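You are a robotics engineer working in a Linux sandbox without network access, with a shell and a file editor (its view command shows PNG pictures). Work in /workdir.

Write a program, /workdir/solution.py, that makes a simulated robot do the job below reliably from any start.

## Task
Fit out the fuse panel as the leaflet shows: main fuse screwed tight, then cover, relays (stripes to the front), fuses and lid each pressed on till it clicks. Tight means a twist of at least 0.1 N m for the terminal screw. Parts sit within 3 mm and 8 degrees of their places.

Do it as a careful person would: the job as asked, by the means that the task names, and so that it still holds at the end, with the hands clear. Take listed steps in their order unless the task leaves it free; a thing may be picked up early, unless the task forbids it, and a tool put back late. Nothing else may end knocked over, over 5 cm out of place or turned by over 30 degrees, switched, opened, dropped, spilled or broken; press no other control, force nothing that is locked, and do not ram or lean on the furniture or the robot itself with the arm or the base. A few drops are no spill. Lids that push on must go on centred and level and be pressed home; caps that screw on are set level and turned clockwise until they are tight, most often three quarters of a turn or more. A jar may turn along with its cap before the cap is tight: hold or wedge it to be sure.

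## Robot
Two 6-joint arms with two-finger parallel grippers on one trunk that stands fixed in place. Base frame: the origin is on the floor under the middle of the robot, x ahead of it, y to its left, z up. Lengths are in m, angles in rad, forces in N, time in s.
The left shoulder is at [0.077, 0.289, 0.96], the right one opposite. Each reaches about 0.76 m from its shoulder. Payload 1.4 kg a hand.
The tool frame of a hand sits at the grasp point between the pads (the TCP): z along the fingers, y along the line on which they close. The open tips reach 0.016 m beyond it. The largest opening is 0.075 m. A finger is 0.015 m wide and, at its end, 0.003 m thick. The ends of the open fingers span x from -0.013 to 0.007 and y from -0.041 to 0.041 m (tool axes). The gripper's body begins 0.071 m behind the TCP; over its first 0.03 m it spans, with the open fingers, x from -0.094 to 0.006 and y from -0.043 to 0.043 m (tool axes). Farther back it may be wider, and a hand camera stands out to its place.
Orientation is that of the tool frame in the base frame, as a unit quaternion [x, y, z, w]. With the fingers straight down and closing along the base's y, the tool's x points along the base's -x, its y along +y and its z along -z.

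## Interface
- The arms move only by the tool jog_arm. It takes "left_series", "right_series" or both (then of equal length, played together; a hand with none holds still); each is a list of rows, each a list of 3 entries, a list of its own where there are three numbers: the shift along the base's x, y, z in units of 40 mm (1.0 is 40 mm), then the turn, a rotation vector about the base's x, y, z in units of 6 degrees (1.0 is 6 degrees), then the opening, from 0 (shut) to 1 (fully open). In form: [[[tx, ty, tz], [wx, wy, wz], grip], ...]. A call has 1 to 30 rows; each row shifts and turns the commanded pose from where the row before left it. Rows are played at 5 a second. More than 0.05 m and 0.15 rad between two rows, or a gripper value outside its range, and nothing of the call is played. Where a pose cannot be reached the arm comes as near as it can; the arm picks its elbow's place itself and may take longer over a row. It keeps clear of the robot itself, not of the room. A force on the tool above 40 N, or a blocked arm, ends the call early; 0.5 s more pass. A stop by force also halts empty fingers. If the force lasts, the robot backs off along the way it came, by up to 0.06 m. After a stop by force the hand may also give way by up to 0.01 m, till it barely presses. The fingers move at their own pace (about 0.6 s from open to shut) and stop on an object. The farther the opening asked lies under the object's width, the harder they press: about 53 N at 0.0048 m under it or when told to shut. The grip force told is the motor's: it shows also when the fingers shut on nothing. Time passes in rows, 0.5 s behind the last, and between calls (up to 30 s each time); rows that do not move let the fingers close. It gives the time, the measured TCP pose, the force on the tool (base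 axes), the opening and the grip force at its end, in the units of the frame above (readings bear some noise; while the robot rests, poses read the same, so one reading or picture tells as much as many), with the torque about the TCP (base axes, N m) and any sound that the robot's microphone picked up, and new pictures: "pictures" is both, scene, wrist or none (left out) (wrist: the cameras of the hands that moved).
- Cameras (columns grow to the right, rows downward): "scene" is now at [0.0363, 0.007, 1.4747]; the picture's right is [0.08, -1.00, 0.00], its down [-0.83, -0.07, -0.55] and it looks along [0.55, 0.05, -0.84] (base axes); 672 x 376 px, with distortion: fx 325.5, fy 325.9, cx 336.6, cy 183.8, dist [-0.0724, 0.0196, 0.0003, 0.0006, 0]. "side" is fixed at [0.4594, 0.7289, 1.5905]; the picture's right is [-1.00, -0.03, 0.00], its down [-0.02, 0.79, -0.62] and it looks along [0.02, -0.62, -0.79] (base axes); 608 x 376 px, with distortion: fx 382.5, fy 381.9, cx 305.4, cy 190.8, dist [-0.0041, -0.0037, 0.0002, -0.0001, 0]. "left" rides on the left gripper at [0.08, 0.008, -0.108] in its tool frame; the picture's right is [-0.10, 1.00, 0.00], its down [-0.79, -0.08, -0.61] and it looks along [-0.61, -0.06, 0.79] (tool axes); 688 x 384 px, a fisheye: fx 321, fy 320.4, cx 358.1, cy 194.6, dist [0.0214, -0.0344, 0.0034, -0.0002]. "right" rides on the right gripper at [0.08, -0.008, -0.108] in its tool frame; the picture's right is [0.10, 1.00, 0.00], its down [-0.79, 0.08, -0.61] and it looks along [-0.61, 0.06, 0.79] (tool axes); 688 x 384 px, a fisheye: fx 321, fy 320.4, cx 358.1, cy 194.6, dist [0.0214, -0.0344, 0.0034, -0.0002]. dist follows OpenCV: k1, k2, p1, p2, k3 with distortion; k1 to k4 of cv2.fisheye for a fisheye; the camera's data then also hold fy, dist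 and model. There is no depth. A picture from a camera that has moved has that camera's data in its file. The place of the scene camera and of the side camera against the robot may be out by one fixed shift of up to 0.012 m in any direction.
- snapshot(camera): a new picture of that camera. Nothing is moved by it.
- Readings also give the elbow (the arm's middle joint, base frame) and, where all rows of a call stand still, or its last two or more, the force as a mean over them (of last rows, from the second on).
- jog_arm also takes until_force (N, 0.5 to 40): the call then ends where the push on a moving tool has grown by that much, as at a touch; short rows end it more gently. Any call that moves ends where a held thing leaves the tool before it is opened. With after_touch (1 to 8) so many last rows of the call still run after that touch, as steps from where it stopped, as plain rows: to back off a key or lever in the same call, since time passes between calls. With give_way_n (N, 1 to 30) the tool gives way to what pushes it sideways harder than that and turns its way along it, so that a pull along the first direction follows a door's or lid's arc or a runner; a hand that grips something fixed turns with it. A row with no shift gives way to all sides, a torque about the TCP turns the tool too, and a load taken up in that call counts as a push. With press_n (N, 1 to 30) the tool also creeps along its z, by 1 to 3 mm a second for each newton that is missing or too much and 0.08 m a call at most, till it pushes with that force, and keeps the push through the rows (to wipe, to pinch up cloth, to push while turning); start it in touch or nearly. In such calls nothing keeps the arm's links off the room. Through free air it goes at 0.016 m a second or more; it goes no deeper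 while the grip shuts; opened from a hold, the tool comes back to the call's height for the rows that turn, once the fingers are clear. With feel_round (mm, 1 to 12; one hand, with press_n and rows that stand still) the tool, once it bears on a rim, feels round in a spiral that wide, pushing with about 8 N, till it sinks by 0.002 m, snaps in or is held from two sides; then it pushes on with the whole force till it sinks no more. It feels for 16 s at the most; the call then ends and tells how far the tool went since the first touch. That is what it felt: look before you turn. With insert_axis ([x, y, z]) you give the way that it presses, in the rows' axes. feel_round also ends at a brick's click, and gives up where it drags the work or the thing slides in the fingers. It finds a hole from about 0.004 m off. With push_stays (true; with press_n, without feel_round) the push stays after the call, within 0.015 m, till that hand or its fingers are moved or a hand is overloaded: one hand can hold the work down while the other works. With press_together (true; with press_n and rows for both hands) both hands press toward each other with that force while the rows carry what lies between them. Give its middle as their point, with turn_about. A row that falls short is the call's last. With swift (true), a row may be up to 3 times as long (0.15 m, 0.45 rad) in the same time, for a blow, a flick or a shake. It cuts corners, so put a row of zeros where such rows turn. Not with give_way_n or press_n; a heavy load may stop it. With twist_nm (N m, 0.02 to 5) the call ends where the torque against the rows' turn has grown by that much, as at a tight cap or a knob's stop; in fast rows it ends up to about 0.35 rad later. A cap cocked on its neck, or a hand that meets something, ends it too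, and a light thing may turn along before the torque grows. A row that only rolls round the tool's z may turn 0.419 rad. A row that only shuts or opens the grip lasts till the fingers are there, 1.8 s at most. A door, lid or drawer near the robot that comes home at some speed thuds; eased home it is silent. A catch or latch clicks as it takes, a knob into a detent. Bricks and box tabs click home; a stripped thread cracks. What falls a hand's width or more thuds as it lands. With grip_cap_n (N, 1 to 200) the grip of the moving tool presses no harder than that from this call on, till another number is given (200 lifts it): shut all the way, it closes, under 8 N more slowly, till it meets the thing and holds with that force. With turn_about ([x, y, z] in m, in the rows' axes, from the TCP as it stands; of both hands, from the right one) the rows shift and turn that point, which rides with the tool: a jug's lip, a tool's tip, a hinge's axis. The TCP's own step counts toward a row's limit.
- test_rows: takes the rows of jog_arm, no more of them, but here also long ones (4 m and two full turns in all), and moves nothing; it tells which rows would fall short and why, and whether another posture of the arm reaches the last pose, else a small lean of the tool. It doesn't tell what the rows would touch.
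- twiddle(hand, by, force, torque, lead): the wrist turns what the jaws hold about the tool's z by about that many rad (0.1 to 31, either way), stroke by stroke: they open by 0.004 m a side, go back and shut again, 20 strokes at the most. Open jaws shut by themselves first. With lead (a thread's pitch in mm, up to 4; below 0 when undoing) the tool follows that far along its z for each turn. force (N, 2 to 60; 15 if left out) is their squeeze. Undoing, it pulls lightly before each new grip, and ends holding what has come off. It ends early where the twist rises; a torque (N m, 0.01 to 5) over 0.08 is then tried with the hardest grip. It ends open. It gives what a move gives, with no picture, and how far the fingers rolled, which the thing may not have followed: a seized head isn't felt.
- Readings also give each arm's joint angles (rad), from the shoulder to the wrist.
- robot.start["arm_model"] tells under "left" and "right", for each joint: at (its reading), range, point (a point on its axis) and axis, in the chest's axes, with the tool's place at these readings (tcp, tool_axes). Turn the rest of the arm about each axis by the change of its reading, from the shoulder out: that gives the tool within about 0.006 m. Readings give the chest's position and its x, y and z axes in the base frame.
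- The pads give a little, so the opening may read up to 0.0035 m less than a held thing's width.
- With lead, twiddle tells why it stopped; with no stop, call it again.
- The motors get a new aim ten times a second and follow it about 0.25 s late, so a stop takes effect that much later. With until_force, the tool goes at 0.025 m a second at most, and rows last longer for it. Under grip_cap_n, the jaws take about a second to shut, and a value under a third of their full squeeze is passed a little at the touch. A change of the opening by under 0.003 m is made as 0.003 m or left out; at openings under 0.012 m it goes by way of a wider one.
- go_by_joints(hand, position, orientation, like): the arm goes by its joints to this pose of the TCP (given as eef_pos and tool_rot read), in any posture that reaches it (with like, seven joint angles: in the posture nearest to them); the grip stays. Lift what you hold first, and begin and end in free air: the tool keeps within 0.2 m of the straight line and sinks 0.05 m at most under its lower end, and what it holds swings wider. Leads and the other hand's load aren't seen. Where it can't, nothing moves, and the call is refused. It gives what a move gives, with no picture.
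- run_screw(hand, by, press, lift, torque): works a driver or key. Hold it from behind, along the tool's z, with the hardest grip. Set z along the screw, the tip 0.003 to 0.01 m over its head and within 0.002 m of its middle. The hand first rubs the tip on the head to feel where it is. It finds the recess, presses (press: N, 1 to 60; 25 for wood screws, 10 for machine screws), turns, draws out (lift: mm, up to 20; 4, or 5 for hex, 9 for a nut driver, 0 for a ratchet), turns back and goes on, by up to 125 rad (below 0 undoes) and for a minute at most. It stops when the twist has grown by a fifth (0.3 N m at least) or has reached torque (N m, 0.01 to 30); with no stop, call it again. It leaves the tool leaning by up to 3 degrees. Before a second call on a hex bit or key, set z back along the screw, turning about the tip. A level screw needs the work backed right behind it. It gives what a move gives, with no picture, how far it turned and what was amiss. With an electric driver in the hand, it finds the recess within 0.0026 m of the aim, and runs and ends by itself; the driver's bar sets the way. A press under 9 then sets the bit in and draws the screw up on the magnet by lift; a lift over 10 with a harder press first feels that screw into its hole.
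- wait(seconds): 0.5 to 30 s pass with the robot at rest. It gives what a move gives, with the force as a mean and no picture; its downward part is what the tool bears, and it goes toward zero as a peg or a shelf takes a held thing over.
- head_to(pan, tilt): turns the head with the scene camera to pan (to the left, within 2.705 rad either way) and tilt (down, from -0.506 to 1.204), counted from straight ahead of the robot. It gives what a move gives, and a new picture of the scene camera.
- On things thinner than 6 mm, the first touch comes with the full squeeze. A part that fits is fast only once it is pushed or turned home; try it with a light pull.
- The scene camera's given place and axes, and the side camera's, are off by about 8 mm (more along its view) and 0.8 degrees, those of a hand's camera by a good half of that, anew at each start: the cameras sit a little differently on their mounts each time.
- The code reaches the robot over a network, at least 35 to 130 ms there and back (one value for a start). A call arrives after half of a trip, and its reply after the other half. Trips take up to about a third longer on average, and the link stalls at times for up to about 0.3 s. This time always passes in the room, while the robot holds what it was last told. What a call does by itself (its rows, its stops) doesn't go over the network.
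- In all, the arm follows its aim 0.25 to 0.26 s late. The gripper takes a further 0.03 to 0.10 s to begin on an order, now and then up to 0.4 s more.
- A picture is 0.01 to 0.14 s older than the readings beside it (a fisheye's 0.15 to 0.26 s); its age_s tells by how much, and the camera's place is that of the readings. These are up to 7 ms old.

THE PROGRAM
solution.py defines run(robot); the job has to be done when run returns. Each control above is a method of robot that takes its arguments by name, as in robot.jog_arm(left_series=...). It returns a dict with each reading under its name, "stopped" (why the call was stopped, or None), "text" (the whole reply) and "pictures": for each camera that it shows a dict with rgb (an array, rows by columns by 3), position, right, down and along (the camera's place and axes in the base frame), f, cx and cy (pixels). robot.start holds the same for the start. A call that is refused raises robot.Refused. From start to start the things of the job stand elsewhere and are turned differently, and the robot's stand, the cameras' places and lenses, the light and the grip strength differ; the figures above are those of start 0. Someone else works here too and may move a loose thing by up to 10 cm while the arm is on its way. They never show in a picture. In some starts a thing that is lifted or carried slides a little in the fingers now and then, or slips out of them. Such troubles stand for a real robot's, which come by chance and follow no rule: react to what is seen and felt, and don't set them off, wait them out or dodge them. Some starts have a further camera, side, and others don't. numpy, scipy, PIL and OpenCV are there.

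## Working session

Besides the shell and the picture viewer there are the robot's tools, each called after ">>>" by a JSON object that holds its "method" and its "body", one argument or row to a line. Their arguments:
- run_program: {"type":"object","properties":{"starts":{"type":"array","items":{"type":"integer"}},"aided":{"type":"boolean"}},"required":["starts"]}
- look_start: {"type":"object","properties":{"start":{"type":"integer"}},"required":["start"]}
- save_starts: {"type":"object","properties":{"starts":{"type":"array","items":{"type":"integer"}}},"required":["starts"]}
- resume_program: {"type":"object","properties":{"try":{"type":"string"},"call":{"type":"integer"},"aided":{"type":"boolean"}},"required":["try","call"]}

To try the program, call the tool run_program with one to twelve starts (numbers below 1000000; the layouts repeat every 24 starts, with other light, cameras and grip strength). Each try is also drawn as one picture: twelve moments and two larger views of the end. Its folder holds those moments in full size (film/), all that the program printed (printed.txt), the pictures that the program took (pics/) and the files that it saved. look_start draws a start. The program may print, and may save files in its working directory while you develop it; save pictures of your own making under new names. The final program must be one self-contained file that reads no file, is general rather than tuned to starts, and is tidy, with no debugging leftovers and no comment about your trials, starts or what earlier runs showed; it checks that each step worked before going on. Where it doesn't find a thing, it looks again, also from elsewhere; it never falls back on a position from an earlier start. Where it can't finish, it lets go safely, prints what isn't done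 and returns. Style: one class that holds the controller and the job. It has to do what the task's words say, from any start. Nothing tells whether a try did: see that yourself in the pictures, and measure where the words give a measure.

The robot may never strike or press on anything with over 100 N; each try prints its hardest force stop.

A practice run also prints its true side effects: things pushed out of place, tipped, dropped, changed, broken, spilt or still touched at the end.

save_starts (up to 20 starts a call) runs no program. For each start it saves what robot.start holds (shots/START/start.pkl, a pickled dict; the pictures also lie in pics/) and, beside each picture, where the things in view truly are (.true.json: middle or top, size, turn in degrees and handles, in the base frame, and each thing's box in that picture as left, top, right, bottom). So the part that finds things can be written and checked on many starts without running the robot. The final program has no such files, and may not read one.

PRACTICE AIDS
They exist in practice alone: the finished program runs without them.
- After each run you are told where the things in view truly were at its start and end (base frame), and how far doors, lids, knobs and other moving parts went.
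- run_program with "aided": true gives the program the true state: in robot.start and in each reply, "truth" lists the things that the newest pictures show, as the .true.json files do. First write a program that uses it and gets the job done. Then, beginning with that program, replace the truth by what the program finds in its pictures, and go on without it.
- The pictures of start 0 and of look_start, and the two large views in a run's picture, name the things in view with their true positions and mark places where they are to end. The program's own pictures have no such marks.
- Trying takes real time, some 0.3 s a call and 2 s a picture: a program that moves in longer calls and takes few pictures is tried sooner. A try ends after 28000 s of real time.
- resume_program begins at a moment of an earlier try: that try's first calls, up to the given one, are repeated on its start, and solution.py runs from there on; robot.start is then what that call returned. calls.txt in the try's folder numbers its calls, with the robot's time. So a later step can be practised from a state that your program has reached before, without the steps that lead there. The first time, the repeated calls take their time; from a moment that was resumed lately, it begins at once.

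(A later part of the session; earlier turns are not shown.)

```bash
cd /workdir && sed -n 274,298p dev/job.py; echo ......; sed -n 517,790p dev/job.py
```

```text
        fits = []
        for k, view in enumerate(views):
            outline = self.outline(view, name, point)
            for pose in self.likely_poses(view, name, outline) if outline is not None else ():
                fits += [fit_all(pose @ twin, views[k:] + views[:k]) for twin in shape.twins[::max(len(shape.twins) // 8, 1)]]
        fits = [fit_all(fit.pose @ twin, views) for fit in sorted(fits, key=merit)[-3:] for twin in shape.twins]
        fit = max(fits, key=merit, default=None)
        self.note("fallen", name, [(float(round(f.match, 2)), f.count, f.pose[2, :3].round(2).tolist()) for f in sorted(fits, key=merit)[::-1][:6]])
        if fit is None or fit.match < 0.45:
            return False
        for view in views:
            self.shown(view, part, fit.pose, blockers)
        thing.on, thing.at, thing.askew = None, self.settled(fit.view, name, fit.pose), False
        standing = thing.at[2, 2] > 0.999 and abs(thing.at[2, 3] + kind(name).foot - TABLE) < 3 * MM
        thing.fallen = not standing or kind(name) in (KINDS["fuse"], KINDS["driver"])
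        thing.found = thing.fallen and np.linalg.norm(carry(thing.at, shape.body.mean(0))[:2] - point[:2]) < 0.04
        return True

    def find_upright(self, view, name):
        """Looks near a thing's last place for it, standing on the table or on another thing."""
        thing, table = self.things[name], TABLE - kind(name).foot
        boxes, points = self.obstacles([name]), box_points(thing.model)
        starts = [search(view, thing.model, levelled(thing.at, table + level), 0.12, np.arange(-90, 90, 6) * DEG, 2 * MM)[0]
                  for level in np.arange(0, 0.065, 0.006)]
        starts = [start for start in starts if abs(distances(carry(start, points), boxes).min()) < 5 * MM]
......
        """The next move toward standing a fallen part up: to a place where it stands, or else onto its side, or else to a handier place."""
        (holder, uprights), here = self.stopovers(name), self.pose(name)
        sides = [self.free_spots(name, rest)[:10] for rest in fallen_kind(name).sides]

        def toward(places, pose):
            return places and self.plan(name, pose, sum(places, []), self.any_grasps(name, pose, places[0][0]))

        def upright(pose):
            return bound_for(holder, toward(uprights, pose)) or seats and bound_for("panel", toward([seats], pose), final=True)

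        def aside(pose):
            return bound_for(None, next(filter(None, (toward(places, pose) for places in sides)), None))

        def via(choices, onward):
            plans = (self.plan_via(name, self.any_grasps(name, here, places[0][0])[:24], None, places, onward) for places in choices if places)
            return next(filter(None, plans), None)

        return upright(here) or via(sides, upright) or via([self.free_spots(name, rest_for(here[2, :3]))[:10]], aside)

    # ------------------------------------------------------------ taking, setting down and pressing
    def pick(self, name, plan):
        hand, size, thing = plan.hand, kind(name), self.things[name]
        depth = 0.03 if thing.fallen else size.depth
        self.note("pick", name, hand, "tilt", plan.tilt / DEG, "heading", heading_of(self.pose(name) @ plan.grasp) / DEG, "margin", plan.margin)
        self.use(hand)
        self.grip[hand] = plan.opening / FULL_OPENING
        expected = self.pose(name)
        tool = expected @ plan.grasp
        self.travel(hand, tool @ flat(z=-0.075) if thing.on == "stand" else backed(tool, depth + 0.022), look=True)
        self.sight(hand, name, span=0.02 if self.root(name) == "panel" else 0.11)
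        change = gap(expected, self.pose(name))
        if np.linalg.norm(change[:3]) > 0.012 or abs(change[5]) > 8 * DEG or self.reachable(hand, self.pose(name) @ plan.grasp) < 0.02:
            self.note("MOVED", name, change[:3] / MM, change[5] / DEG)
            return
        self.move(hand, backed(self.pose(name) @ plan.grasp, min(depth + 3 * MM, 0.018)), look=True)
        self.sight(hand, name)
        self.trim(hand, 0.6)
        self.play(hand, [self.as_read(hand, backed(self.pose(name) @ plan.grasp, height))
                         for height in np.linspace(min(depth, 0.015), -0.5 * MM, 4)], look=size is KINDS["screw"])
        if size is KINDS["screw"]:
            self.centre_on(hand, name, plan.grasp)
        if np.linalg.norm(gap(self.pose(name) @ plan.grasp, self.tool(hand))[:3]) > 4 * MM:
            raise Trouble(f"the fingers did not get round the {name}")
        self.grip[hand] = 0.0
        if plan.skew:
            self.play(hand, [], 6, grip_cap_n=5)
            self.force(hand, "gently")
        self.play(hand, [], 1, grip_cap_n=200)
        self.force(hand, "shut")
        if not plan.widths[0] < self.opening(hand) < plan.widths[1]:
            self.set_opening(hand, plan.opening)
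            raise Trouble(f"the fingers did not shut on the {name}")
        # The pads centre and square the thing; along them it stays as it was met.
        off = gap(np.eye(4), inverse(self.pose(name) @ plan.grasp) @ self.tool(hand))
        self.note("hold", name, off[:3] / MM, off[3:] / DEG)
        at = inverse(plan.hold @ nudged(np.eye(4), off * (1, 0, 1, 0, 1, 0)))
        # The driver's handle is a little oblong: the opening tells which way round it is held.
        spin = flat(yaw=np.pi / 2 * (name == "driver" and (self.opening(hand) > 32 * MM) != (abs(at[1, 0]) > 0.7)))
        thing.home, thing.on, thing.at = (thing.on, thing.at @ spin), hand, at @ spin
        thing.tilt, thing.slid = plan.tilt, thing.fallen
        self.move(hand, raised(self.tool(hand), size.entry + 6 * MM), 8 * MM, trim=1)
        self.check_grip(hand)

    def take(self, name, plan):
        self.things[name].goal = SimpleNamespace(final=plan.final, on=plan.holder, at=inverse(self.pose(plan.holder)) @ plan.seat)
        self.pick(name, plan)

    def centre_on(self, hand, name, grasp):
        """Brings the open fingers, as the camera shows them, evenly round a thing that one of them alone would tip.
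        Each correction comes down from above: so the joints' friction always acts alike, and the tips drag nothing."""
        for count in range(4):
            self.locate(self.wrist_view(hand), self.root(name), self.loose_on(self.root(name)), learn=False, within=4 * MM)
            off = gap(self.tool(hand), self.pose(name) @ grasp)[:3]
            self.note("centre", off @ turn((0, 0, heading_of(self.tool(hand)))) / MM)
            if count == 3 or (np.abs(off @ turn((0, 0, heading_of(self.tool(hand))))) < np.array([1.3, 0.8, 1.0]) * MM).all():
                return
            aim = frame(0.85 * off) @ self.aim[hand]
            self.play(hand, [raised(aim, height * MM) for height in (9, 9, 6, 3, 0)], look=True)

    def holding(self, hand, pose, force=0.0):
        """The aim that puts the held thing at pose and pushes it down with force."""
        at = self.held(hand).at
        return pushing(hand, self.as_read(hand, pose @ inverse(at)), at[:3, 3], (0, 0, -force))

    def height(self, hand, seat):
        """How far the held thing is over its seat."""
        off = gap(np.eye(4), inverse(seat) @ self.pose(self.held(hand).name))
        self.note("off seat", off[:3] / MM, off[3:] / DEG, "F", np.array(self.now[f"{hand}_contact_force"]), self.now["t"])
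        return off[2]

    def line_up(self, hand, root, seat, heights):
        """Brings the held thing over a seat on root, nearer and nearer, looking at both each time."""
        name = self.held(hand).name
        for k, height in enumerate(heights):
            goal = raised(self.pose(root) @ seat, height) @ inverse(self.things[name].at)
            if k == 0 and np.linalg.norm(gap(self.tool(hand), goal)[:2]) > 0.01:
                self.travel(hand, goal, look=True)
            else:
                self.move(hand, goal, 0.01, look=True)
            self.sight(hand, root)
            self.check_hold(hand)
            self.height(hand, self.pose(root) @ seat)
        return self.pose(root) @ seat

    def seen_off(self, hand, root, place):
        """The held thing's shift from place as the camera shows it: under load the readings are no guide."""
        local = self.local[hand]
        self.sight(hand, root, learn=False)
        self.height(hand, self.pose(root) @ place)
        off, self.local[hand] = (inverse(self.pose(root) @ place) @ self.pose(self.held(hand).name))[:3, 3], local
        return off

    def enter(self, hand, root, seat):
        """Lowers the held thing into its seat on root. Where it meets the rim, it is lifted and tried at the next likely spot."""
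        name = self.held(hand).name
        size = kind(name)
        spots = np.mgrid[-6:6.1:0.25, -6:6.1:0.25].reshape(2, -1).T * MM
        axes = turn((0, 0, heading_of(inverse(self.things[name].at))))[:2, :2]
        left = np.ones(len(spots))
        for attempt in range(3 if size is KINDS["screw"] else 2):
            place = self.line_up(hand, root, seat, (size.hover, size.entry + 3.5 * MM)[attempt > 0:])
            odds = (1 + ((spots @ axes / (size.stray + 2 * MM * self.things[name].slid, 0.9 * MM)) ** 2).sum(1)) ** -2
            self.trim(hand, 0.6)
            lead = np.zeros(2)
            for peck in range(6):
                spot = spots[(odds * left).argmax()]
                rim = raised(place @ flat(*(spot + lead)), size.entry)
                rows = [(6, 0), (6, 0), (3.5, 0)] * (peck > 0) + [(1.5, 0), (-0.5, 0), (-2.5, 0), (-2.5, 3), (-2.5, 6)]
                self.play(hand, [self.holding(hand, raised(rim, height * MM), force) for height, force in rows], look=True)
                off = self.seen_off(hand, root, seat)
                self.note("peck", spot / MM, lead / MM, off / MM, self.held_truth(hand))
                if off[2] < size.entry - 1.4 * MM:
                    return self.pose(root) @ seat
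                for tried, weight in ((off[:2], 0.92), (spot, 0.45)):
                    left *= 1 - weight * np.exp(-(np.linalg.norm(spots - tried, axis=1) / size.play) ** 4)
                lead += np.clip(0.7 * (spot - off[:2]), -MM, MM)
            self.play(hand, [self.holding(hand, raised(rim, 8 * MM))])
        raise Trouble(f"the {name} does not go into its place")

    def release(self, hand, on, pose, look=False):
        thing = self.held(hand)
        size, rise = kind(thing.name), 0.05 if thing.fallen else kind(thing.name).depth + 8 * MM
        self.attach(thing.name, on, pose)
        thing.fallen = thing.fallen and on is None
        self.set_opening(hand, min(self.opening(hand) + (6.5 if size is KINDS["screw"] else 10) * MM, FULL_OPENING))
        self.move(hand, raised(self.tool(hand), rise), 0.01, trim=1, look=look)

    def set_down(self, hand, on, at):
        """Puts the held thing on the table, or into a holder."""
        thing = self.held(hand)
        if on in (None, "panel"):
            self.travel(hand, raised(self.pose(on) @ at, 0.02) @ inverse(thing.at), look=True)
            if on:
                self.sight(hand, on)
            self.check_hold(hand)
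            self.move(hand, raised(self.pose(on) @ at, -5 * MM) @ inverse(thing.at), 4 * MM, until_force=7)
            self.height(hand, self.pose(on) @ at)
            self.trim(hand, 1)
            thing.found = thing.askew = False
        else:
            if thing.name == "driver":
                forward = at @ flat(yaw=heading_of(inverse(thing.at)))
                self.line_up(hand, on, forward @ flat(-0.05) @ inverse(forward) @ at, (0.048,))
            place = self.enter(hand, on, at)
            heights = np.linspace(kind(thing.name).entry - 5 * MM, -MM, 5)
            self.play(hand, [self.holding(hand, raised(place, height)) for height in heights], until_force=12)
            entry = kind(thing.name).entry
            if self.height(hand, place) > (entry / 2 if thing.name == "driver" else max(entry / 2, entry - 3 * MM)):
                raise Trouble(f"the {thing.name} sticks in the {on}")
            thing.found = thing.name[-1].isdigit()
        self.release(hand, on, self.pose(on) @ at)

    def stand_up(self, name, seats=()):
        """Finds a part that has left the fingers and sets it upright, or else takes it so that it can go on one of the seats."""
        thing = self.things[name]
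        for _ in range(9):
            if thing.on in SIDE and not thing.goal.final:
                self.set_down(thing.on, thing.goal.on, thing.goal.at)
            if thing.lost or thing.fallen and thing.on is None and not thing.found:
                self.find_again(name)
            if not thing.fallen or thing.on in SIDE:
                return
            if thing.found:
                plan = self.plan_righting(name, list(seats))
                thing.found = False
                if not plan:
                    break
                self.take(name, plan)
        raise Trouble(f"no grasp stands the {name} up")

    def fetch(self, name, seats):
        """Takes the thing so that it can go on one of the panel's seats, and tells with which hand and on which."""
        thing, places = self.things[name], [self.pose("panel") @ seat for seat in seats]
        for _ in range(8):
            if thing.lost or thing.fallen:
                self.stand_up(name, places if kind_word(name) == "fuse" else ())
            if thing.on in SIDE and thing.goal.final:
                seat = thing.goal.at
                if kind_word(name) != "screw":
                    # Should the rest go amiss, the next attempt puts the part back and takes it anew.
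                    thing.goal = SimpleNamespace(final=False, on=thing.home[0], at=thing.home[1])
                return thing.on, seat
            if thing.on in SIDE:
                self.set_down(thing.on, thing.goal.on, thing.goal.at)
            if not self.things[self.root(name)].found:
                self.overlook(self.root(name))
            # A thing that lies askew is first set down where it comes to rest level.
            plan = (thing.askew and self.plan_stopover(name, places) or bound_for("panel", self.plan(name, self.pose(name), places), final=True)
                    or self.plan_stopover(name, places))
            if not plan:
                break
            self.take(name, plan)
        raise Trouble(f"no grasp takes the {name} to its place")

    def press(self, hand, aim, point, limit):
        """Pushes down with a point of the tool, harder and harder, until a click is heard or the force is at its limit."""
        for force in (14, 21, *range(28, 65, 4)):
            stopped = self.clicked or self.play(hand, [pushing(hand, aim, point, (0, 0, -f)) for f in (force - 4, force)], 1)
            self.force(hand, f"press {force}")
            if stopped or self.clicked or self.now[f"{hand}_contact_force"][2] > limit:
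                break
        self.play(hand, [aim])

    def press_with_tips(self, hand, name):
        """Presses on the top of a thing with shut fingers until it clicks."""
        tool, top = self.tool(hand), self.pose(name) @ flat(z=kind(name).top)
        top = flat(*top[:3, 3]) @ pinch(0, 0, heading_of(tool), tilt_of(tool))
        self.grip[hand] = 0.0
        self.move(hand, raised(top, 0.014), trim=1, still=3, look=True)
        self.locate(self.wrist_view(hand), "panel", [name])
        self.move(hand, raised(top, 2 * MM), 4 * MM)
        self.press(hand, self.as_read(hand, top), CORNER, 33)
        self.move(hand, raised(top, 0.025), 0.01, trim=0)

    def click_in(self, name, seats):
        hand, seat = self.fetch(name, seats)
        size, self.clicked = kind(name), False
        place = self.enter(hand, "panel", seat)
        for limit in (31, 34):
            self.play(hand, [self.holding(hand, raised(place, height), 4) for height in np.linspace(size.entry - 5 * MM, 0, 4)])
            self.press(hand, self.holding(hand, place), self.things[name].at[:3, 3], limit)
            if self.clicked:
                break
            if self.seen_off(hand, "panel", seat)[2] > size.entry - 1.4 * MM:
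                raise Trouble(f"the {name} is not in its place")
        self.release(hand, "panel", place)
        self.things[name].found = True
        if not self.clicked:
            self.press_with_tips(hand, name)
        if not self.clicked:
            raise Trouble(f"the {name} did not click")
        self.things[name].fast = True

    # ------------------------------------------------------------ the main fuse and its screws
    def lay_main_fuse(self):
        hand, seat = self.fetch("main fuse", both_ways(0, -113, 14.3))
        place = self.enter(hand, "panel", seat)
        self.play(hand, [self.holding(hand, raised(place, -0.5 * MM), force) for force in (3, 0)])
        self.release(hand, "panel", place, look=True)
        fit = self.fit_part(self.sight(hand, "panel"), "main fuse", spread(np.array([2, 2, 1.5]), np.array([3, 3, 3])))
        off = gap(self.pose("main fuse"), fit.pose)
        self.note("LAID", off[:3] / MM, off[3:] / DEG, fit.match)
        self.things["main fuse"].found = fit.match < 0.55 or (np.abs(off[:3]).max() < 3 * MM and np.abs(off[3:]).max() < 8 * DEG)
        if not self.things["main fuse"].found:
            raise Trouble("the main fuse does not lie on its posts")

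    def first_turn(self, hand, seats):
        """Of seats that lie all round, clockwise, the few in a row through which the hand can best turn the held screw."""
        boxes, body, ease = self.obstacles(), self.bulk("main fuse")[:1], []
        for seat in seats:
            tool = self.pose("panel") @ seat @ inverse(self.held(hand).at)
            margin = min(self.reachable(hand, raised(tool, lift)) for lift in (0, 0.03))
            ease.append(min(2.5 * margin - 0.1, 1 + margin / 20, self.clearance(hand, [tool], 0.013, body) / (5 * MM),
                            0.6 + self.clearance(hand, [tool], 0.013, boxes) / (2.5 * MM)))
```

```bash
cd /workdir && sed -n 790,1046p dev/job.py
```

```text
                            0.6 + self.clearance(hand, [tool], 0.013, boxes) / (2.5 * MM)))
        runs = [np.minimum.accumulate(np.roll(ease, -k)[:5]) for k in range(len(seats))]
        first = np.argmax([2 * run[0] + run.clip(0, 0.3).sum() + 0.2 * (run > 0).sum() for run in runs])
        return (2 * seats)[first:first + max((runs[first] > 0).sum(), 2)]

    def start_screw(self, name, post):
        """Puts a screw into its post and gives it a first turn by hand. Let go any higher than the thread, it would topple."""
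        seats = [raised(post, THREAD) @ flat(yaw=-yaw * DEG) for yaw in range(0, 360, 10)]
        hand, _ = self.fetch(name, seats)
        seats = self.first_turn(hand, seats)
        place = self.enter(hand, "panel", seats[0])
        self.note("start turn", len(seats) * 10 - 10, "heading", heading_of(self.tool(hand)) / DEG)
        for count in range(3):
            turns = seats[::-1] + seats if count else seats[:1] + seats
            rows = [(turns[0], 2)] + [(seat, 5 + 2 * count) for seat in turns] + [(seats[-1], 1)]
            self.play(hand, [self.holding(hand, raised(self.pose("panel") @ seat, -MM), force) for seat, force in rows], look=True)
            if self.seen_off(hand, "panel", seats[-1])[2] < 1.7 * MM:
                break
        self.release(hand, "panel", place, look=True)
        self.sight(hand, "panel")
        rise = self.seen_rise(hand, post)
        if rise is not None and rise < 2 * MM:
            raise Trouble(f"the {name} does not stand in its post")

    def stroke_room(self, hand, at, post):
        """The lowest and highest yaw of the driver, held as at says, that the arm reaches over a post."""
        axis, boxes = self.pose("panel") @ raised(post, HEAD), self.obstacles(["driver"])
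        away = axis[:3, 3] - arm_base(hand)
        middle = np.arctan2(away[1], away[0]) - heading_of(axis @ inverse(at))

        def free(yaw):
            tool = axis @ flat(yaw=yaw) @ inverse(at)
            return self.reachable(hand, raised(tool, 0.005)) > 0.07 and self.clearance(hand, [tool], 0.034, boxes) > 0

        return [middle + sign * 4 * DEG * len(list(itertools.takewhile(free, middle + sign * np.arange(4, 65, 4) * DEG))) for sign in (-1, 1)]

    def driver_well_held(self):
        """Whether enough of the handle's thick part lies between the pads, at about the angle at which it was taken."""
        driver = self.things["driver"]
        x, _, z = carry(driver.at, np.outer(np.arange(63, 90), (0, 0, MM))).T / MM
        return ((x < 6) & (z < 16) & (x > z - 22)).sum() > 12 and abs(tilt_of(driver.at) - driver.tilt) < 15 * DEG

    def fetch_driver(self):
        driver = self.things["driver"]
        for _ in range(5):
            if driver.lost or driver.fallen:
                self.stand_up("driver")
            if driver.on in SIDE:
                self.check_hold(driver.on)
                if self.driver_well_held():
                    return driver.on
                self.put_driver_back()
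            if not self.things["stand"].found:
                self.overlook("stand")
            pose, options = self.pose("driver"), []
            for option in self.grasps("driver", pose, range(30, 71, 5)):
                if self.clearance(option.hand, [pose @ option.grasp], option.opening, self.obstacles(["driver"])) > 0:
                    sweep = min(np.ptp(self.stroke_room(option.hand, inverse(option.grasp), post)) for post in POSTS)
                    options.append((4 * min(sweep, 104 * DEG) + min(sweep, 120 * DEG) / 2 + min(option.margin, 0.4) / 2 - option.tilt, option))
            if options:
                self.pick("driver", max(options, key=lambda option: option[0])[1])
        raise Trouble("no grasp takes the screwdriver")

    def twist(self, hand):
        """The torque with which the screw resists the driver."""
        force = self.now.get(f"{hand}_mean force", self.now[f"{hand}_contact_force"])
        return self.now[f"{hand}_ft_torque"][2] + np.cross(self.tool(hand)[:3, 3] - self.pose("driver")[:3, 3], force)[2]

    def seen_rise(self, hand, post):
        """How far a screw stands up from the copper tab on its post, by how much of the tab it hides; None if none shows."""
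        view, tab = self.wrist_view(hand), self.pose("panel") @ post
        spots = np.mgrid[-7:7.1:0.5, -7.5:7.6:0.5, :1].reshape(3, -1).T * MM
        pixels = project(view, carry(tab, spots))
        solids = solids_of(self.assembly("panel", ["screw 0", "screw 1"]), self.pose("panel"), 0.1 * MM)
        shown = in_picture(view, pixels) & ~hidden(view.pose[:3, 3], carry(tab, spots), solids)
        if shown.sum() < 300:
            return None
        red, _, blue = ((sample(view.rgb, pixels[None, shown])[0] + 4) / table_colour(view)).T
        copper = np.clip((red - blue) / (red + blue), -0.1, 0.25)
        slope = carry(inverse(tab), view.pose[:3, 3]) - spots[shown]
        slope, spots = slope[:, :2] / slope[:, 2:], spots[shown, :2] / MM

        def covers(low, high, radius):
            height = np.clip(-(spots * slope).sum(1) / (slope ** 2).sum(1), low, high)
            return np.clip(radius - np.linalg.norm(spots + height[:, None] * slope, axis=1) + 0.5, 0, 1)

        # Blur and shade make the screw look somewhat taller and its travel shorter than they are.
        rises = np.arange(-1, 10, 0.2)
        fits = [np.corrcoef(-copper, np.max([covers(rise + 2, rise + 4, 5.2), covers(rise, rise + 2, 4), covers(0, rise, 2.7)], 0))[0, 1]
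                for rise in rises]
        self.note("rise", rises[np.argmax(fits)], max(fits), self.screw_truth())
        return (rises[np.argmax(fits)] - 1.1) / 0.78 * MM if max(fits) > 0.75 else None

    def stray(self, hand):
        """By how much the held thing truly lies off the place where the hand's aim should have put it."""
        thing = self.held(hand)
        self.sight(hand, "panel", learn=False)
        self.check_hold(hand)
        return gap(true_tool(hand, self.aim[hand], self.errors[hand]) @ thing.at, self.pose(thing.name))

    def tighten(self, name, post):
        """Runs a screw down in quarter turns: the leaning hand swings round it, lifts the tip and swings back."""
        hand, driver = self.fetch_driver(), self.things["driver"]
        low, high = self.stroke_room(hand, driver.at, post)
        last, middle, first = yaws = (low + high) / 2 + np.array([-0.5, 0, 0.5]) * STROKE
        rise = (inverse(post) @ self.things[name].at)[2, 3]
        self.note("strokes", (high - low) / DEG, "from", heading_of(flat(yaw=first) @ inverse(self.things["driver"].at)) / DEG)

        def tip(yaw, height, force=0.0):
            """Under load the hand also draws back or pushes on, to undo what the driver has pivoted in the fingers."""
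            stray = np.array([np.interp(yaw, yaws, column) for column in strays.T])
            draw = np.clip(0.7 * (tilt_of(driver.at) - driver.tilt) / DEG, -3, 3) * min((first - yaw) / (30 * DEG), 1) * (force > 5) * MM
            ahead = turn((0, 0, heading_of(inverse(driver.at))))[:, 0]
            spot = self.pose("panel") @ raised(post, rise + HEAD + height * MM) @ flat(yaw=yaw) @ frame(-draw * ahead)
            return self.holding(hand, self.local[hand] @ nudged(spot, -stray), force)

        def back(yaw, height=4.5):
            return [tip(y, height) for y in (yaw, *eased(yaw, first, 7))] + [tip(first, 3), tip(first, 1.5)]

        self.line_up(hand, "panel", raised(post, rise + HEAD) @ flat(yaw=first), (0.035, 0.011))
        self.trim(hand, 0.5)
        strays = np.tile(self.stray(hand), (3, 1))
        rises, weight = [], self.now[f"{hand}_contact_force"][2]
        for k in (1, 0):
            self.play(hand, [tip(yaw, 10) for yaw in eased(yaws[k + 1], yaws[k], 6)], look=True)
            with contextlib.suppress(Trouble):
                strays[:k + 1] = self.stray(hand)
        idle = [self.twist(hand)]
        self.play(hand, back(last, 8), look=True, swift=True)
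        while len(rises) < 16 or rises[-16] - rise > 0.8 * MM:
            rises.append(rise)
            for attempt in range(3):
                error = self.stray(hand) - strays[2]
                self.note("hover", len(rises) - 1, error[:3] / MM, "tilt", np.arccos(-self.things["driver"].at[2, 2]) / DEG, self.screw_truth())
                if self.now[f"{hand}_contact_force"][2] > weight + 4.5:
                    error[2] = min(error[2], 0)
                strays[2] += 0.6 * error
                if np.linalg.norm(error[:2]) < 2 * MM and abs(error[2]) < 2.5 * MM:
                    break
                self.play(hand, back(first - 15 * DEG)[::3], look=True, swift=True)
            if not self.driver_well_held():
                self.play(hand, [tip(first, height) for height in (6, 12, 18, 24)])
                raise Trouble("the screwdriver has slid in the fingers")
            seen = self.seen_rise(hand, post)
            rise = rise if seen is None else np.clip(0.7 * rise + 0.3 * seen, 0, THREAD + MM)
            path = np.linspace(first - 2 * DEG, last, 17)[1:] if rise < 1.1 * MM else eased(first - 2 * DEG, last, 9)
            turning = [tip(first - 1 * DEG, -1), tip(first - 2 * DEG, -2.5, 3)] + [tip(yaw, -2.5, 7.5) for yaw in path]
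            stopped = self.play(hand, turning, swift=True, twist_nm=0.15)
            self.check_grip(hand)
            yaw = middle + wrap(yaw_of(inverse(self.pose("panel")) @ self.pose("driver")) - middle) if stopped else last
            height = self.height(hand, self.pose("panel") @ raised(post, HEAD + rise))
            self.note("turned", (first - yaw) / DEG, "twist", self.twist(hand), height / MM)
            if height < -8 * MM and seen is None:
                self.play(hand, [tip(yaw, height) for height in (0, 6, 12, 18)])
                raise Trouble(f"the screwdriver does not meet the {name}")
            for nudge in range(14 if stopped else 0):
                twist = self.twist(hand) - np.median(idle)
                if twist >= TIGHT or yaw < last - 4 * DEG or (nudge > 3 and twist < 0.08):
                    break
                yaw -= 2.5 * DEG
                self.play(hand, [tip(yaw, -2.5, 8)], 2)
                self.note("twist", self.twist(hand), self.height(hand, self.pose("panel") @ raised(post, HEAD)), self.screw_truth())
            twist, rise = self.twist(hand) - np.median(idle), max(rise - 0.23 * MM * (height < 0), 0)
            idle.append(self.twist(hand))
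            yaw += (2.5 + 4 * max(twist, 0)) * DEG
            if twist >= TIGHT and rise < 1.5 * MM:
                self.play(hand, [tip(yaw, height) for height in (-2.5, -2.5, 1, 6, 12, 18)])
                self.note("lifted", self.screw_truth())
                self.things[name].at = post
                return
            self.things[name].at = raised(post, rise)
            self.play(hand, [tip(yaw, -1)] * (2 if twist > 0.1 else 0) + back(yaw), look=True, swift=True)
        raise Trouble(f"the {name} does not get tight")

    # ------------------------------------------------------------ the job
    def get_ready(self):
        self.survey()
        for hand in SIDE:
            self.find_mount(hand)

    def put_driver_back(self):
        driver = self.things["driver"]
        if driver.lost or driver.fallen:
            self.stand_up("driver")
        if driver.on in SIDE:
            self.set_down(driver.on, "stand", flat(0, 0, 6 * MM, yaw_of(driver.home[1])))

    def next_of(self, word, colour):
        parts = [thing for name, thing in self.things.items()
                 if name.startswith(word + " ") and name[-1].isdigit() and colour_of(thing.model) == colour and not thing.fast]
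        return min(parts, key=lambda thing: thing.on == word + " rack").name

    def click_next(self, word, colour, seats):
        self.click_in(self.next_of(word, colour), seats)

    def steps(self):
        yield "finding the parts", self.get_ready
        yield "laying the main fuse", self.lay_main_fuse
        for k in (0, 1):
            yield f"starting screw {k}", partial(self.start_screw, f"screw {k}", POSTS[k])
        for k in (0, 1):
            yield f"tightening screw {k}", partial(self.tighten, f"screw {k}", POSTS[k])
        yield "putting the screwdriver back", self.put_driver_back
        yield "the cover", partial(self.click_in, "cover", both_ways(0, -113, 0))
        for colour, x, y in RELAY_PLACES:
            yield f"a {colour} relay", partial(self.click_next, "relay", colour, both_ways(x, y, 0)[:1])
        for colour, x, y in FUSE_PLACES:
            yield f"a {colour} fuse", partial(self.click_next, "fuse", colour, both_ways(x, y, 0))
        yield "the lid", partial(self.click_in, "lid", both_ways(0, 0, -8.4))

    def recover(self, afresh):
        """Lifts the hands into free air and looks the table over again. Afresh, a held thing is put back first."""
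        for hand in SIDE:
            tool, thing = self.tool(hand), self.held(hand)
            if tool[2, 3] < TABLE + 0.12:
                self.move(hand, raised(tool, 0.035), 8 * MM, trim=1)
            if thing:
                self.check_grip(hand)
                if afresh or thing.home[0] and not self.things[thing.home[0]].found:
                    self.survey()
                if afresh:
                    self.set_down(hand, *thing.home)
        if not any(map(self.held, SIDE)):
            self.survey()

    def attempt(self, label, step):
        for count in range(7):
            try:
                if count:
                    self.recover(count % 3 == 2)
                step()
                return True
            except Exception as trouble:
                print(f"{label}: {trouble}")
                self.note("TROUBLE", label, trouble, "" if isinstance(trouble, Trouble) else __import__("traceback").format_exc())
        return False

    def let_go(self, hand):
        """Puts what the hand holds back where it came from, or else on a free spot of the table."""
        thing = self.held(hand)
        spots = (pose for poses in self.free_spots(thing.name) for pose in poses if self.reachable(hand, pose @ inverse(thing.at)) > 0.05)
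        for place in [thing.home] + [(None, pose) for pose in itertools.islice(spots, 2)]:
                if self.held(hand):
                    self.move(hand, raised(self.tool(hand), 0.03), 8 * MM, trim=1)
                    self.set_down(hand, *place)

    def run(self):
        steps = list(self.steps())
        while steps and self.attempt(*steps[0]):
            del steps[0]
        for hand in filter(self.held, SIDE):
            self.let_go(hand)
        for hand in SIDE:
                self.park(hand)
        print("Not done: " + ", ".join(label for label, _ in steps) if steps else "The fuse panel is fitted out.")
```

```bash
cd /workdir && cat dev/models.py dev/hook.py dev/exp_fall.py
```

```text
from core import *


# ---------------------------------------------------------------- the things of the job (sizes in mm)
PLATE = TABLE + 30 * MM
BLADES = [box((x - 3.7, x + 3.7), 0.8, (-12.5, 0)) for x in (8.2, -8.2)]
PINS = [box((x - a, x + a), (y - b, y + b), (-11, 0.5)) for x, y, a, b in ((7.9, 0, 0.4, 3.1), (-8, 0, 3.1, 0.4), (0, 8.4, 3.1, 0.4), (0, -8.4, 3.1, 0.4))]


def panel_model():
    marks = [patch_marks(box((x + dx - 4.1, x + dx + 4.1), (y - 0.9, y + 0.9), 0))
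             for y in (112, 81, 50, 19) for x in (24, -24) for dx in (8.2, -8.2)]
    marks += [patch_marks(box((x + dx - a, x + dx + a), (y + dy - b, y + dy + b), 0))
              for y in (-24, -70) for x in (24, -24)
              for dx, dy, a, b in ((7.9, 0, 0.9, 3.3), (-8, 0, 3.3, 0.9), (0, 8.4, 3.3, 0.9), (0, -8.4, 3.3, 0.9))]
    posts = [box(x, (-123.8, -102.1), (0, 14.3)) for x in ((15.9, 36.8), (-36.8, -15.9))]
    for side in (1, -1):
        rim = np.array([(side * x, y, 17.1) for x, y in ((16, -123.8), (36.9, -123.8), (36.9, -102.1), (16, -102.1))]) * MM
        marks += [line_marks(start, end) for start, end in zip(rim, rim[1:])]
    rims = [box(sorted(side * np.array(x)), y, (14.4, 17)) for side in (1, -1) for x, y in
            (((15.9, 36.8), (-123.8, -121.4)), ((15.9, 36.8), (-104.5, -102.1)), ((34.4, 36.8), (-123.8, -102.1)))]
    spots = painted("grey", box(100, (-98, 132), 0), (4, 9, 1), 2) + painted("dark", box(115, 279, (-9, -9)), (2, 9, 1))
    spots += painted("dark", box(90, 279, (-9, -9)), (4, 2, 1))
    spots += [spot for post in posts for spot in painted("yellow", post, (2, 2, 2), 0.5, 4 * MM)]
    return model([box(117.4, 281.2, (-28.1, -8.4)), *posts], marks + [patch_marks(box(104, 268, 0), -1)],
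                 [box(104, 268, (-8.4, 0)), *rims], spots)


def rack_model(length):
    top = box(99.5, length - 10, (12, 25.6))
    return model([box(109.8, length, (2.3, 12)), top],
                 spots=painted("wood", top, (2, 6, 1), 1, 2 * MM) + painted("wood", top, (5, 2, 1), 1, 2 * MM))


def fuse_model(colour):
    return model([box(27.2, 7.6, (0.2, 18.4)), box(28.8, 8.7, (18.4, 21.3))], plain=BLADES,
                 spots=painted(colour, box(27.2, 7.6, (1, 21.8)), (3, 2, 2), 0.5))


def relay_model(colour):
    body = box(27.5, 27.5, (1.3, 25.5))
    return model([body], [patch_marks(box((-11.8, -7.4), 23.2, (26, 26)))], PINS,
                 painted(colour, box((-6, 13), 26, (26, 26)), (3, 3, 1)))


def main_fuse_model():
    body = box(27.8, 18.6, (-3.8, 10.5))
    return model([body, box((13.9, 34), 16.2, (0, 1)), box((-34, -13.9), 16.2, (0, 1))],
                 [ring_marks(x, 0, 1, 3.3, 0) for x in (25.5, -25.5)], spots=painted("purple", box(27.8, 18.6, (1, 10.5)), (4, 3, 2), 2))


def tray_model():
    board = box((-46.2, 42.8), (-81.2, 28), (2.9, 12.2))
    rests = [box(x, 27.3, (12.2, 19.2)) for x in ((15.9, 24.1), (-24.1, -15.9))]
    return model([board, box((-39.8, 40.7), (-71.8, -44), (12.2, 18.3)), *rests],
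                 spots=painted("wood", board, (2, 6, 1), 1, 2 * MM) + painted("wood", board, (5, 2, 1), 1, 2 * MM))


def screw_model():
    return model(plain=[box(9, 9, (0, 4.5)), box(5, 5, (-11.5, 0))])


def cover_model():
    body = box(81, 28.8, (0, 29.3))
    return model([body], spots=painted("red", body, (6, 3, 2)))


def lid_model():
    handle = box(12.3, 69.4, (46.3, 63.9))
    spots = painted("slate", box(12.3, 69.4, (60, 60)), (2, 6, 1), 2) + painted("tint", box(0, 110, (60, 60)), (1, 2, 1))
    spots += painted("tint", box(90, 240, (46, 46)), (4, 6, 1)) + painted("table", box(170, 330, (25, 25)), (2, 5, 1))
    return model([handle], [box_marks(box(111, 275, (0, 46.3)))], spots=spots, shell=[box(111, 275, (0, 46.3))])


def stand_model():
    return model([box(49.3, 49.3, (-1.6, 38.9))], [ring_marks(0, 0, 40, 4.5, count=16)], spots=painted("dark", box(36, 36, (5, 36)), (3, 3, 2)))


def driver_model():
    handle = round_marks(((43, 23), (45.5, 26.5), (48, 26.5), (51.3, 23.4), (55, 23.9), (59, 26.7), (63.8, 30.1), (68.6, 31.2),
                          (74.4, 31.8), (86.5, 32.2), (89, 30.7), (91.8, 24.6), (94.5, 12)), 2.7, 1.085)
    shaft = round_marks(((1.5, 3.4), (4, 5.9), (40, 5.9)), 2)
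    seams = [np.c_[ring[:, :3], ring[:, 9:], np.tile((0, 0, -1), (len(ring), 1))] for ring in (handle[29], shaft[9, ::4])]
    cores = [box(24, 24, (63, 91)), box(30, 13, (66, 89)), box(13, 30, (66, 89)), box(18, 18, (43, 63)), box(4.1, 4.1, (4, 43))]
    return model(marks=seams, plain=cores, shell=[box(32, 32, (43, 95)), box(2, 2, (0, 4))],
                 contour=np.vstack([*handle, *shaft])[:, :9], spots=painted("red", box(16, 16, (92, 92)), (3, 3, 1), 2))


def leaflet_model():
    sheet = joined((frame(rotation=turn((0, 22 * DEG, 0))), model(plain=[box((0, 60), 440, (0, 340))])))
    sheet.spots = painted("white", box((5, 5), 410, 0), (1, 12, 1)) + painted("table", box((-12, -12), 410, 0), (1, 12, 1))
    sheet.spots += painted("white", box((20, 70), 415, 0), (3, 2, 1), 0.5) + painted("table", box((0, 50), 480, 0), (3, 2, 1), 0.5)
    return sheet


def fallen_model(body, extra, closing, sides):
    """For a part that has fallen: the box of its coloured body, further edges that tell its sides apart, the axes along
    which the fingers can shut on it, and the axes that point up where a quarter turn in the fingers can right it."""
    size, middle = body[1] - body[0], frame(body.mean(0))
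    grasps = [(middle @ side @ frame(rotation=turn((0, pitch * DEG, 0))) @ flat(z=past - 16 * MM), abs(side[:3, 1] @ size), past)
              for side in CUBE_TURNS if abs(side[:3, 1]).argmax() in closing
              for pitch in range(-45, 45, 5) for past in np.array([11, 7, 3, -1.5]) * MM if past < size.min() / 2]
    return SimpleNamespace(
        body=body, extra=extra, grasps=[np.array(column) for column in zip(*grasps)],
        twins=[middle @ side @ inverse(middle) for side in CUBE_TURNS if np.allclose(abs(side[:3, :3]) @ size, size, atol=2 * MM)],
        sides=[rest_for(sign * np.eye(3)[axis]) for axis in sides for sign in (1, -1)])


COVER_MARKS = [patch_marks(box(77, 24.8, 0)), *(patch_marks(box(x, y, (29.3, 29.3)), -1) for x, y in ((14, 3.4), (3.4, 14)))]
FALLEN = {
    "fuse": fallen_model(box(28, 8.4, (0, 21.5)), model(BLADES), (0, 1), (1,)),
    "relay": fallen_model(box(27.5, 27.5, (0, 26)), model(PINS), (0, 1), (0, 1)),
    "cover": fallen_model(box(81, 28.8, (0, 29.3)), model(marks=COVER_MARKS), (1, 2), (0,)),
    "main": fallen_model(box(27.8, 18.6, (-3.8, 10.5)), model(), (1,), ()),
    "driver": fallen_model(box(33.4, 32, (43, 94)), model(), (0, 1), (0, 1)),
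}
import sys, os, pickle, time, traceback
from viz import *
from job import kind
np.set_printoptions(linewidth=220,suppress=True,precision=2,floatmode='fixed')
class Spy:
    def __init__(s,robot,owner): s._r=robot; s.start=robot.start; s.Refused=robot.Refused; s.n=0; s.owner=owner
    def __getattr__(s,k):
        f=getattr(s._r,k)
        def g(**kw):
            r=f(**kw)
            if k!='test_rows': s.n+=1
            s.owner.called(k,kw,r); return r
        return g
def fmt(w):
    if isinstance(w,(float,np.floating)): return f'{w:.2f}' if abs(w)>=0.1 or w==0 else f'{w:.4f}'
    return str(w)
class Debug:
    verbose=True
    def begin(s,robot):
        s.robot=Spy(robot,s); s.views=0; s.truth={}; s.tag=''; s.t0=time.time()
    def note(s,*w):
        with open('dbg.txt','a') as f: print(f'[{s.robot.n}]',*[fmt(x) for x in w],file=f)
    def called(s,k,kw,r):
        extra=[l for l in r['text'].split('\n') if not l.startswith(('left_','right_','chest','head','t:','truth')) and 'joints allow' not in l and l.strip()]
        if extra or r.get('stopped'): s.note('   <<',k,r.get('t'),r.get('stopped') or '',' | '.join(extra)[:400])
        for t in r.get('truth') or []: s.truth[(t['name'],)]=t
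        s.last_truth=r.get('truth') or getattr(s,'last_truth',[])
        with open('replies.pkl','ab') as f: pickle.dump((s.robot.n,k,kw,{a:b for a,b in r.items() if a!='pictures'}),f)
    def wrist_view(s,hand):
        v=super().wrist_view(hand); v.n=s.robot.n
        os.makedirs('v',exist_ok=True)
        pic=dict(s.now['pictures'][hand]); 
        pickle.dump((hand,dict(s.now,pictures={hand:pic}),s.state()),open(f'v/{v.n:04d}.pkl','wb'))
        return v
    def shown(s,view,part,pose,blockers=()):
        if not hasattr(view,'im'): view.im=up(view,2,1.15)
        if len(part.marks): draw(view.im,view,part,pose,2,blockers=blockers)
        os.makedirs('v',exist_ok=True)
        cv2.imwrite(f'v/{getattr(view,"n",s.robot.n):04d}.jpg',(view.im[::-1,::-1] if view.fisheye else view.im)[:,:,::-1],[1,88])
    def state(s):
        d={k:v for k,v in s.__dict__.items() if k not in('robot','now','things','t0','scenes')}
        d['things']={k:{a:b for a,b in t.__dict__.items() if a!='model'} for k,t in s.things.items()}
        return d
    def restore(s,d):
        d=dict(d); T=d.pop('things'); s.__dict__.update(d)
        for k,t in T.items():
            if k=='screwdriver': k='stand'; t=dict(t,name=k)
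            s.things[k].__dict__.update(t)
            if k[-1].isdigit() and t['on']: s.things[k].found=True
    def checkpoint(s,name):
        pickle.dump((s.robot.n,s.state()),open(f'ck_{name}.pkl','wb')); s.note('CHECKPOINT',name,'call',s.robot.n,'t',s.now['t'],'real',time.time()-s.t0)
    def resume(s,run,name):
        n,d=pickle.load(open(f'/workdir/runs/{run}/ck_{name}.pkl','rb')); d.pop('truth',None); s.restore(d); s.robot.n=n
    def tell(s,*names):
        for t in s.last_truth:
            if any(n in t['name'] for n in names): s.note('   truth',t['name'],t['centre'],'yaw',t['yaw'],'tilt',t['tilt'],t['foot_top_z'])
    def force(s,hand,label=''):
        r=s.now; T=inverse(s.pose('panel'))@s.tool(hand)
        s.note(label,'t',r['t'],'tip',carry(T,[0,0,0.016])*1e3,'F',np.array(r.get(hand+'_mean force',r[hand+'_contact_force'])),'M',np.array(r[hand+'_ft_torque']),'open',r[hand+'_opening']*1e3,r[hand+'_finger_force'])
    def screw_truth(s): return [(t['yaw'],t['foot_top_z'][1]) for t in s.last_truth if 'terminal screw' in t['name'] and t['centre'][2]>0.775]
    def held_truth(s,hand):
        th=s.held(hand); P=s.pose(th.name); c=carry(P,[0,0,(kind(th.name).top+kind(th.name).foot)/2]); w=th.name.split()[0]
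        T=[t for t in s.last_truth if w in t['name'] and (w!='fuse' or t['name'].endswith(' fuse'))]
        if not T: return ''
        t=min(T,key=lambda t:np.linalg.norm(t['centre']-c)); return ('truth-est',np.array(t['centre'])*1e3-c*1e3,'tilt',t['tilt'],'est',round(np.arccos(min(P[2,2],1))/DEG,1))
# practice only: lets one part at a time go on its way, to exercise the recovery
import sys; sys.path.insert(0,'/workdir/dev')
from job import *
from hook import *
LISTS={28:(8,12,'driver'),51:(7,13,9),32:(1,14,11),73:('driver',15,16)}
class Abort(BaseException): pass
class X(Debug,Job):
    armed=False
    def travel(s,hand,goal,look=False):
        if not (s.armed and s.held(hand)): return super().travel(hand,goal,look)
        real=s.robot; s.armed=False
        class P:
            def jog_arm(_,**kw):
                rows=kw[f'{hand}_series']; k=int(s.rng.integers(1,max(len(rows)-3,2)))
                g=min((s.opening(hand)+0.012)/0.075,1)
                rows=[[a,b,c if i<k else g] for i,(a,b,c) in enumerate(rows[:k+2])]+[[[0,0,0],[0,0,0],g]]*2
                s.now=real.jog_arm(**{f'{hand}_series':rows}); s.grip[hand]=g
                s.aim[hand]=nudged(s.reading(hand),s.sag[hand])
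                th=s.held(hand); s.attach(th.name,None); th.lost=True
                s.note('DROP',th.name,'row',k,'of',len(kw[f'{hand}_series']),s.pose(th.name)[:3,3]*1e3)
                raise Trouble('let go for practice')
        s.robot=P(); P.n=real.n
        try: super().travel(hand,goal,look)
        finally: s.robot=real
    def recover(s,afresh):
        s.count+=1
        if s.count>3: raise Abort
        super().recover(afresh)
    def driver(s):
        if s.armed:
            hand=s.fetch_driver(); s.travel(hand,raised(s.pose('panel')@POSTS[0],0.04)@flat(yaw=yaw_of(s.pose('driver')))@inverse(s.things['driver'].at))
        s.put_driver_back()
    def next_of(s,word,colour):
        parts=[t for n,t in s.things.items() if n.startswith(word+' ') and n[-1].isdigit() and colour_of(t.model)==colour and not t.fast]
        return min(parts,key=lambda t:t.on==word+' rack').name
def run(robot):
    start=int(os.getcwd().split('start')[-1])
    s=X(robot); s.begin(robot); s.rng=np.random.default_rng(start)
    try:
        s.get_ready(); steps=list(s.steps())
        for k in LISTS[start]:
            s.count=0; s.armed=True; label,f=('driver',s.driver) if k=='driver' else steps[k]
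            s.note('=====',label,s.now['t'],'cpu',time.process_time(),'real',time.time()-s.t0)
            if s.now['t']>520: break
            try: s.note('RESULT',label,s.attempt(label,f))
            except Abort:
                s.note('RESULT',label,'given up')
                for hand in filter(s.held,SIDE): s.let_go(hand)
    except Exception: s.note(traceback.format_exc())
    s.checkpoint('end')
```

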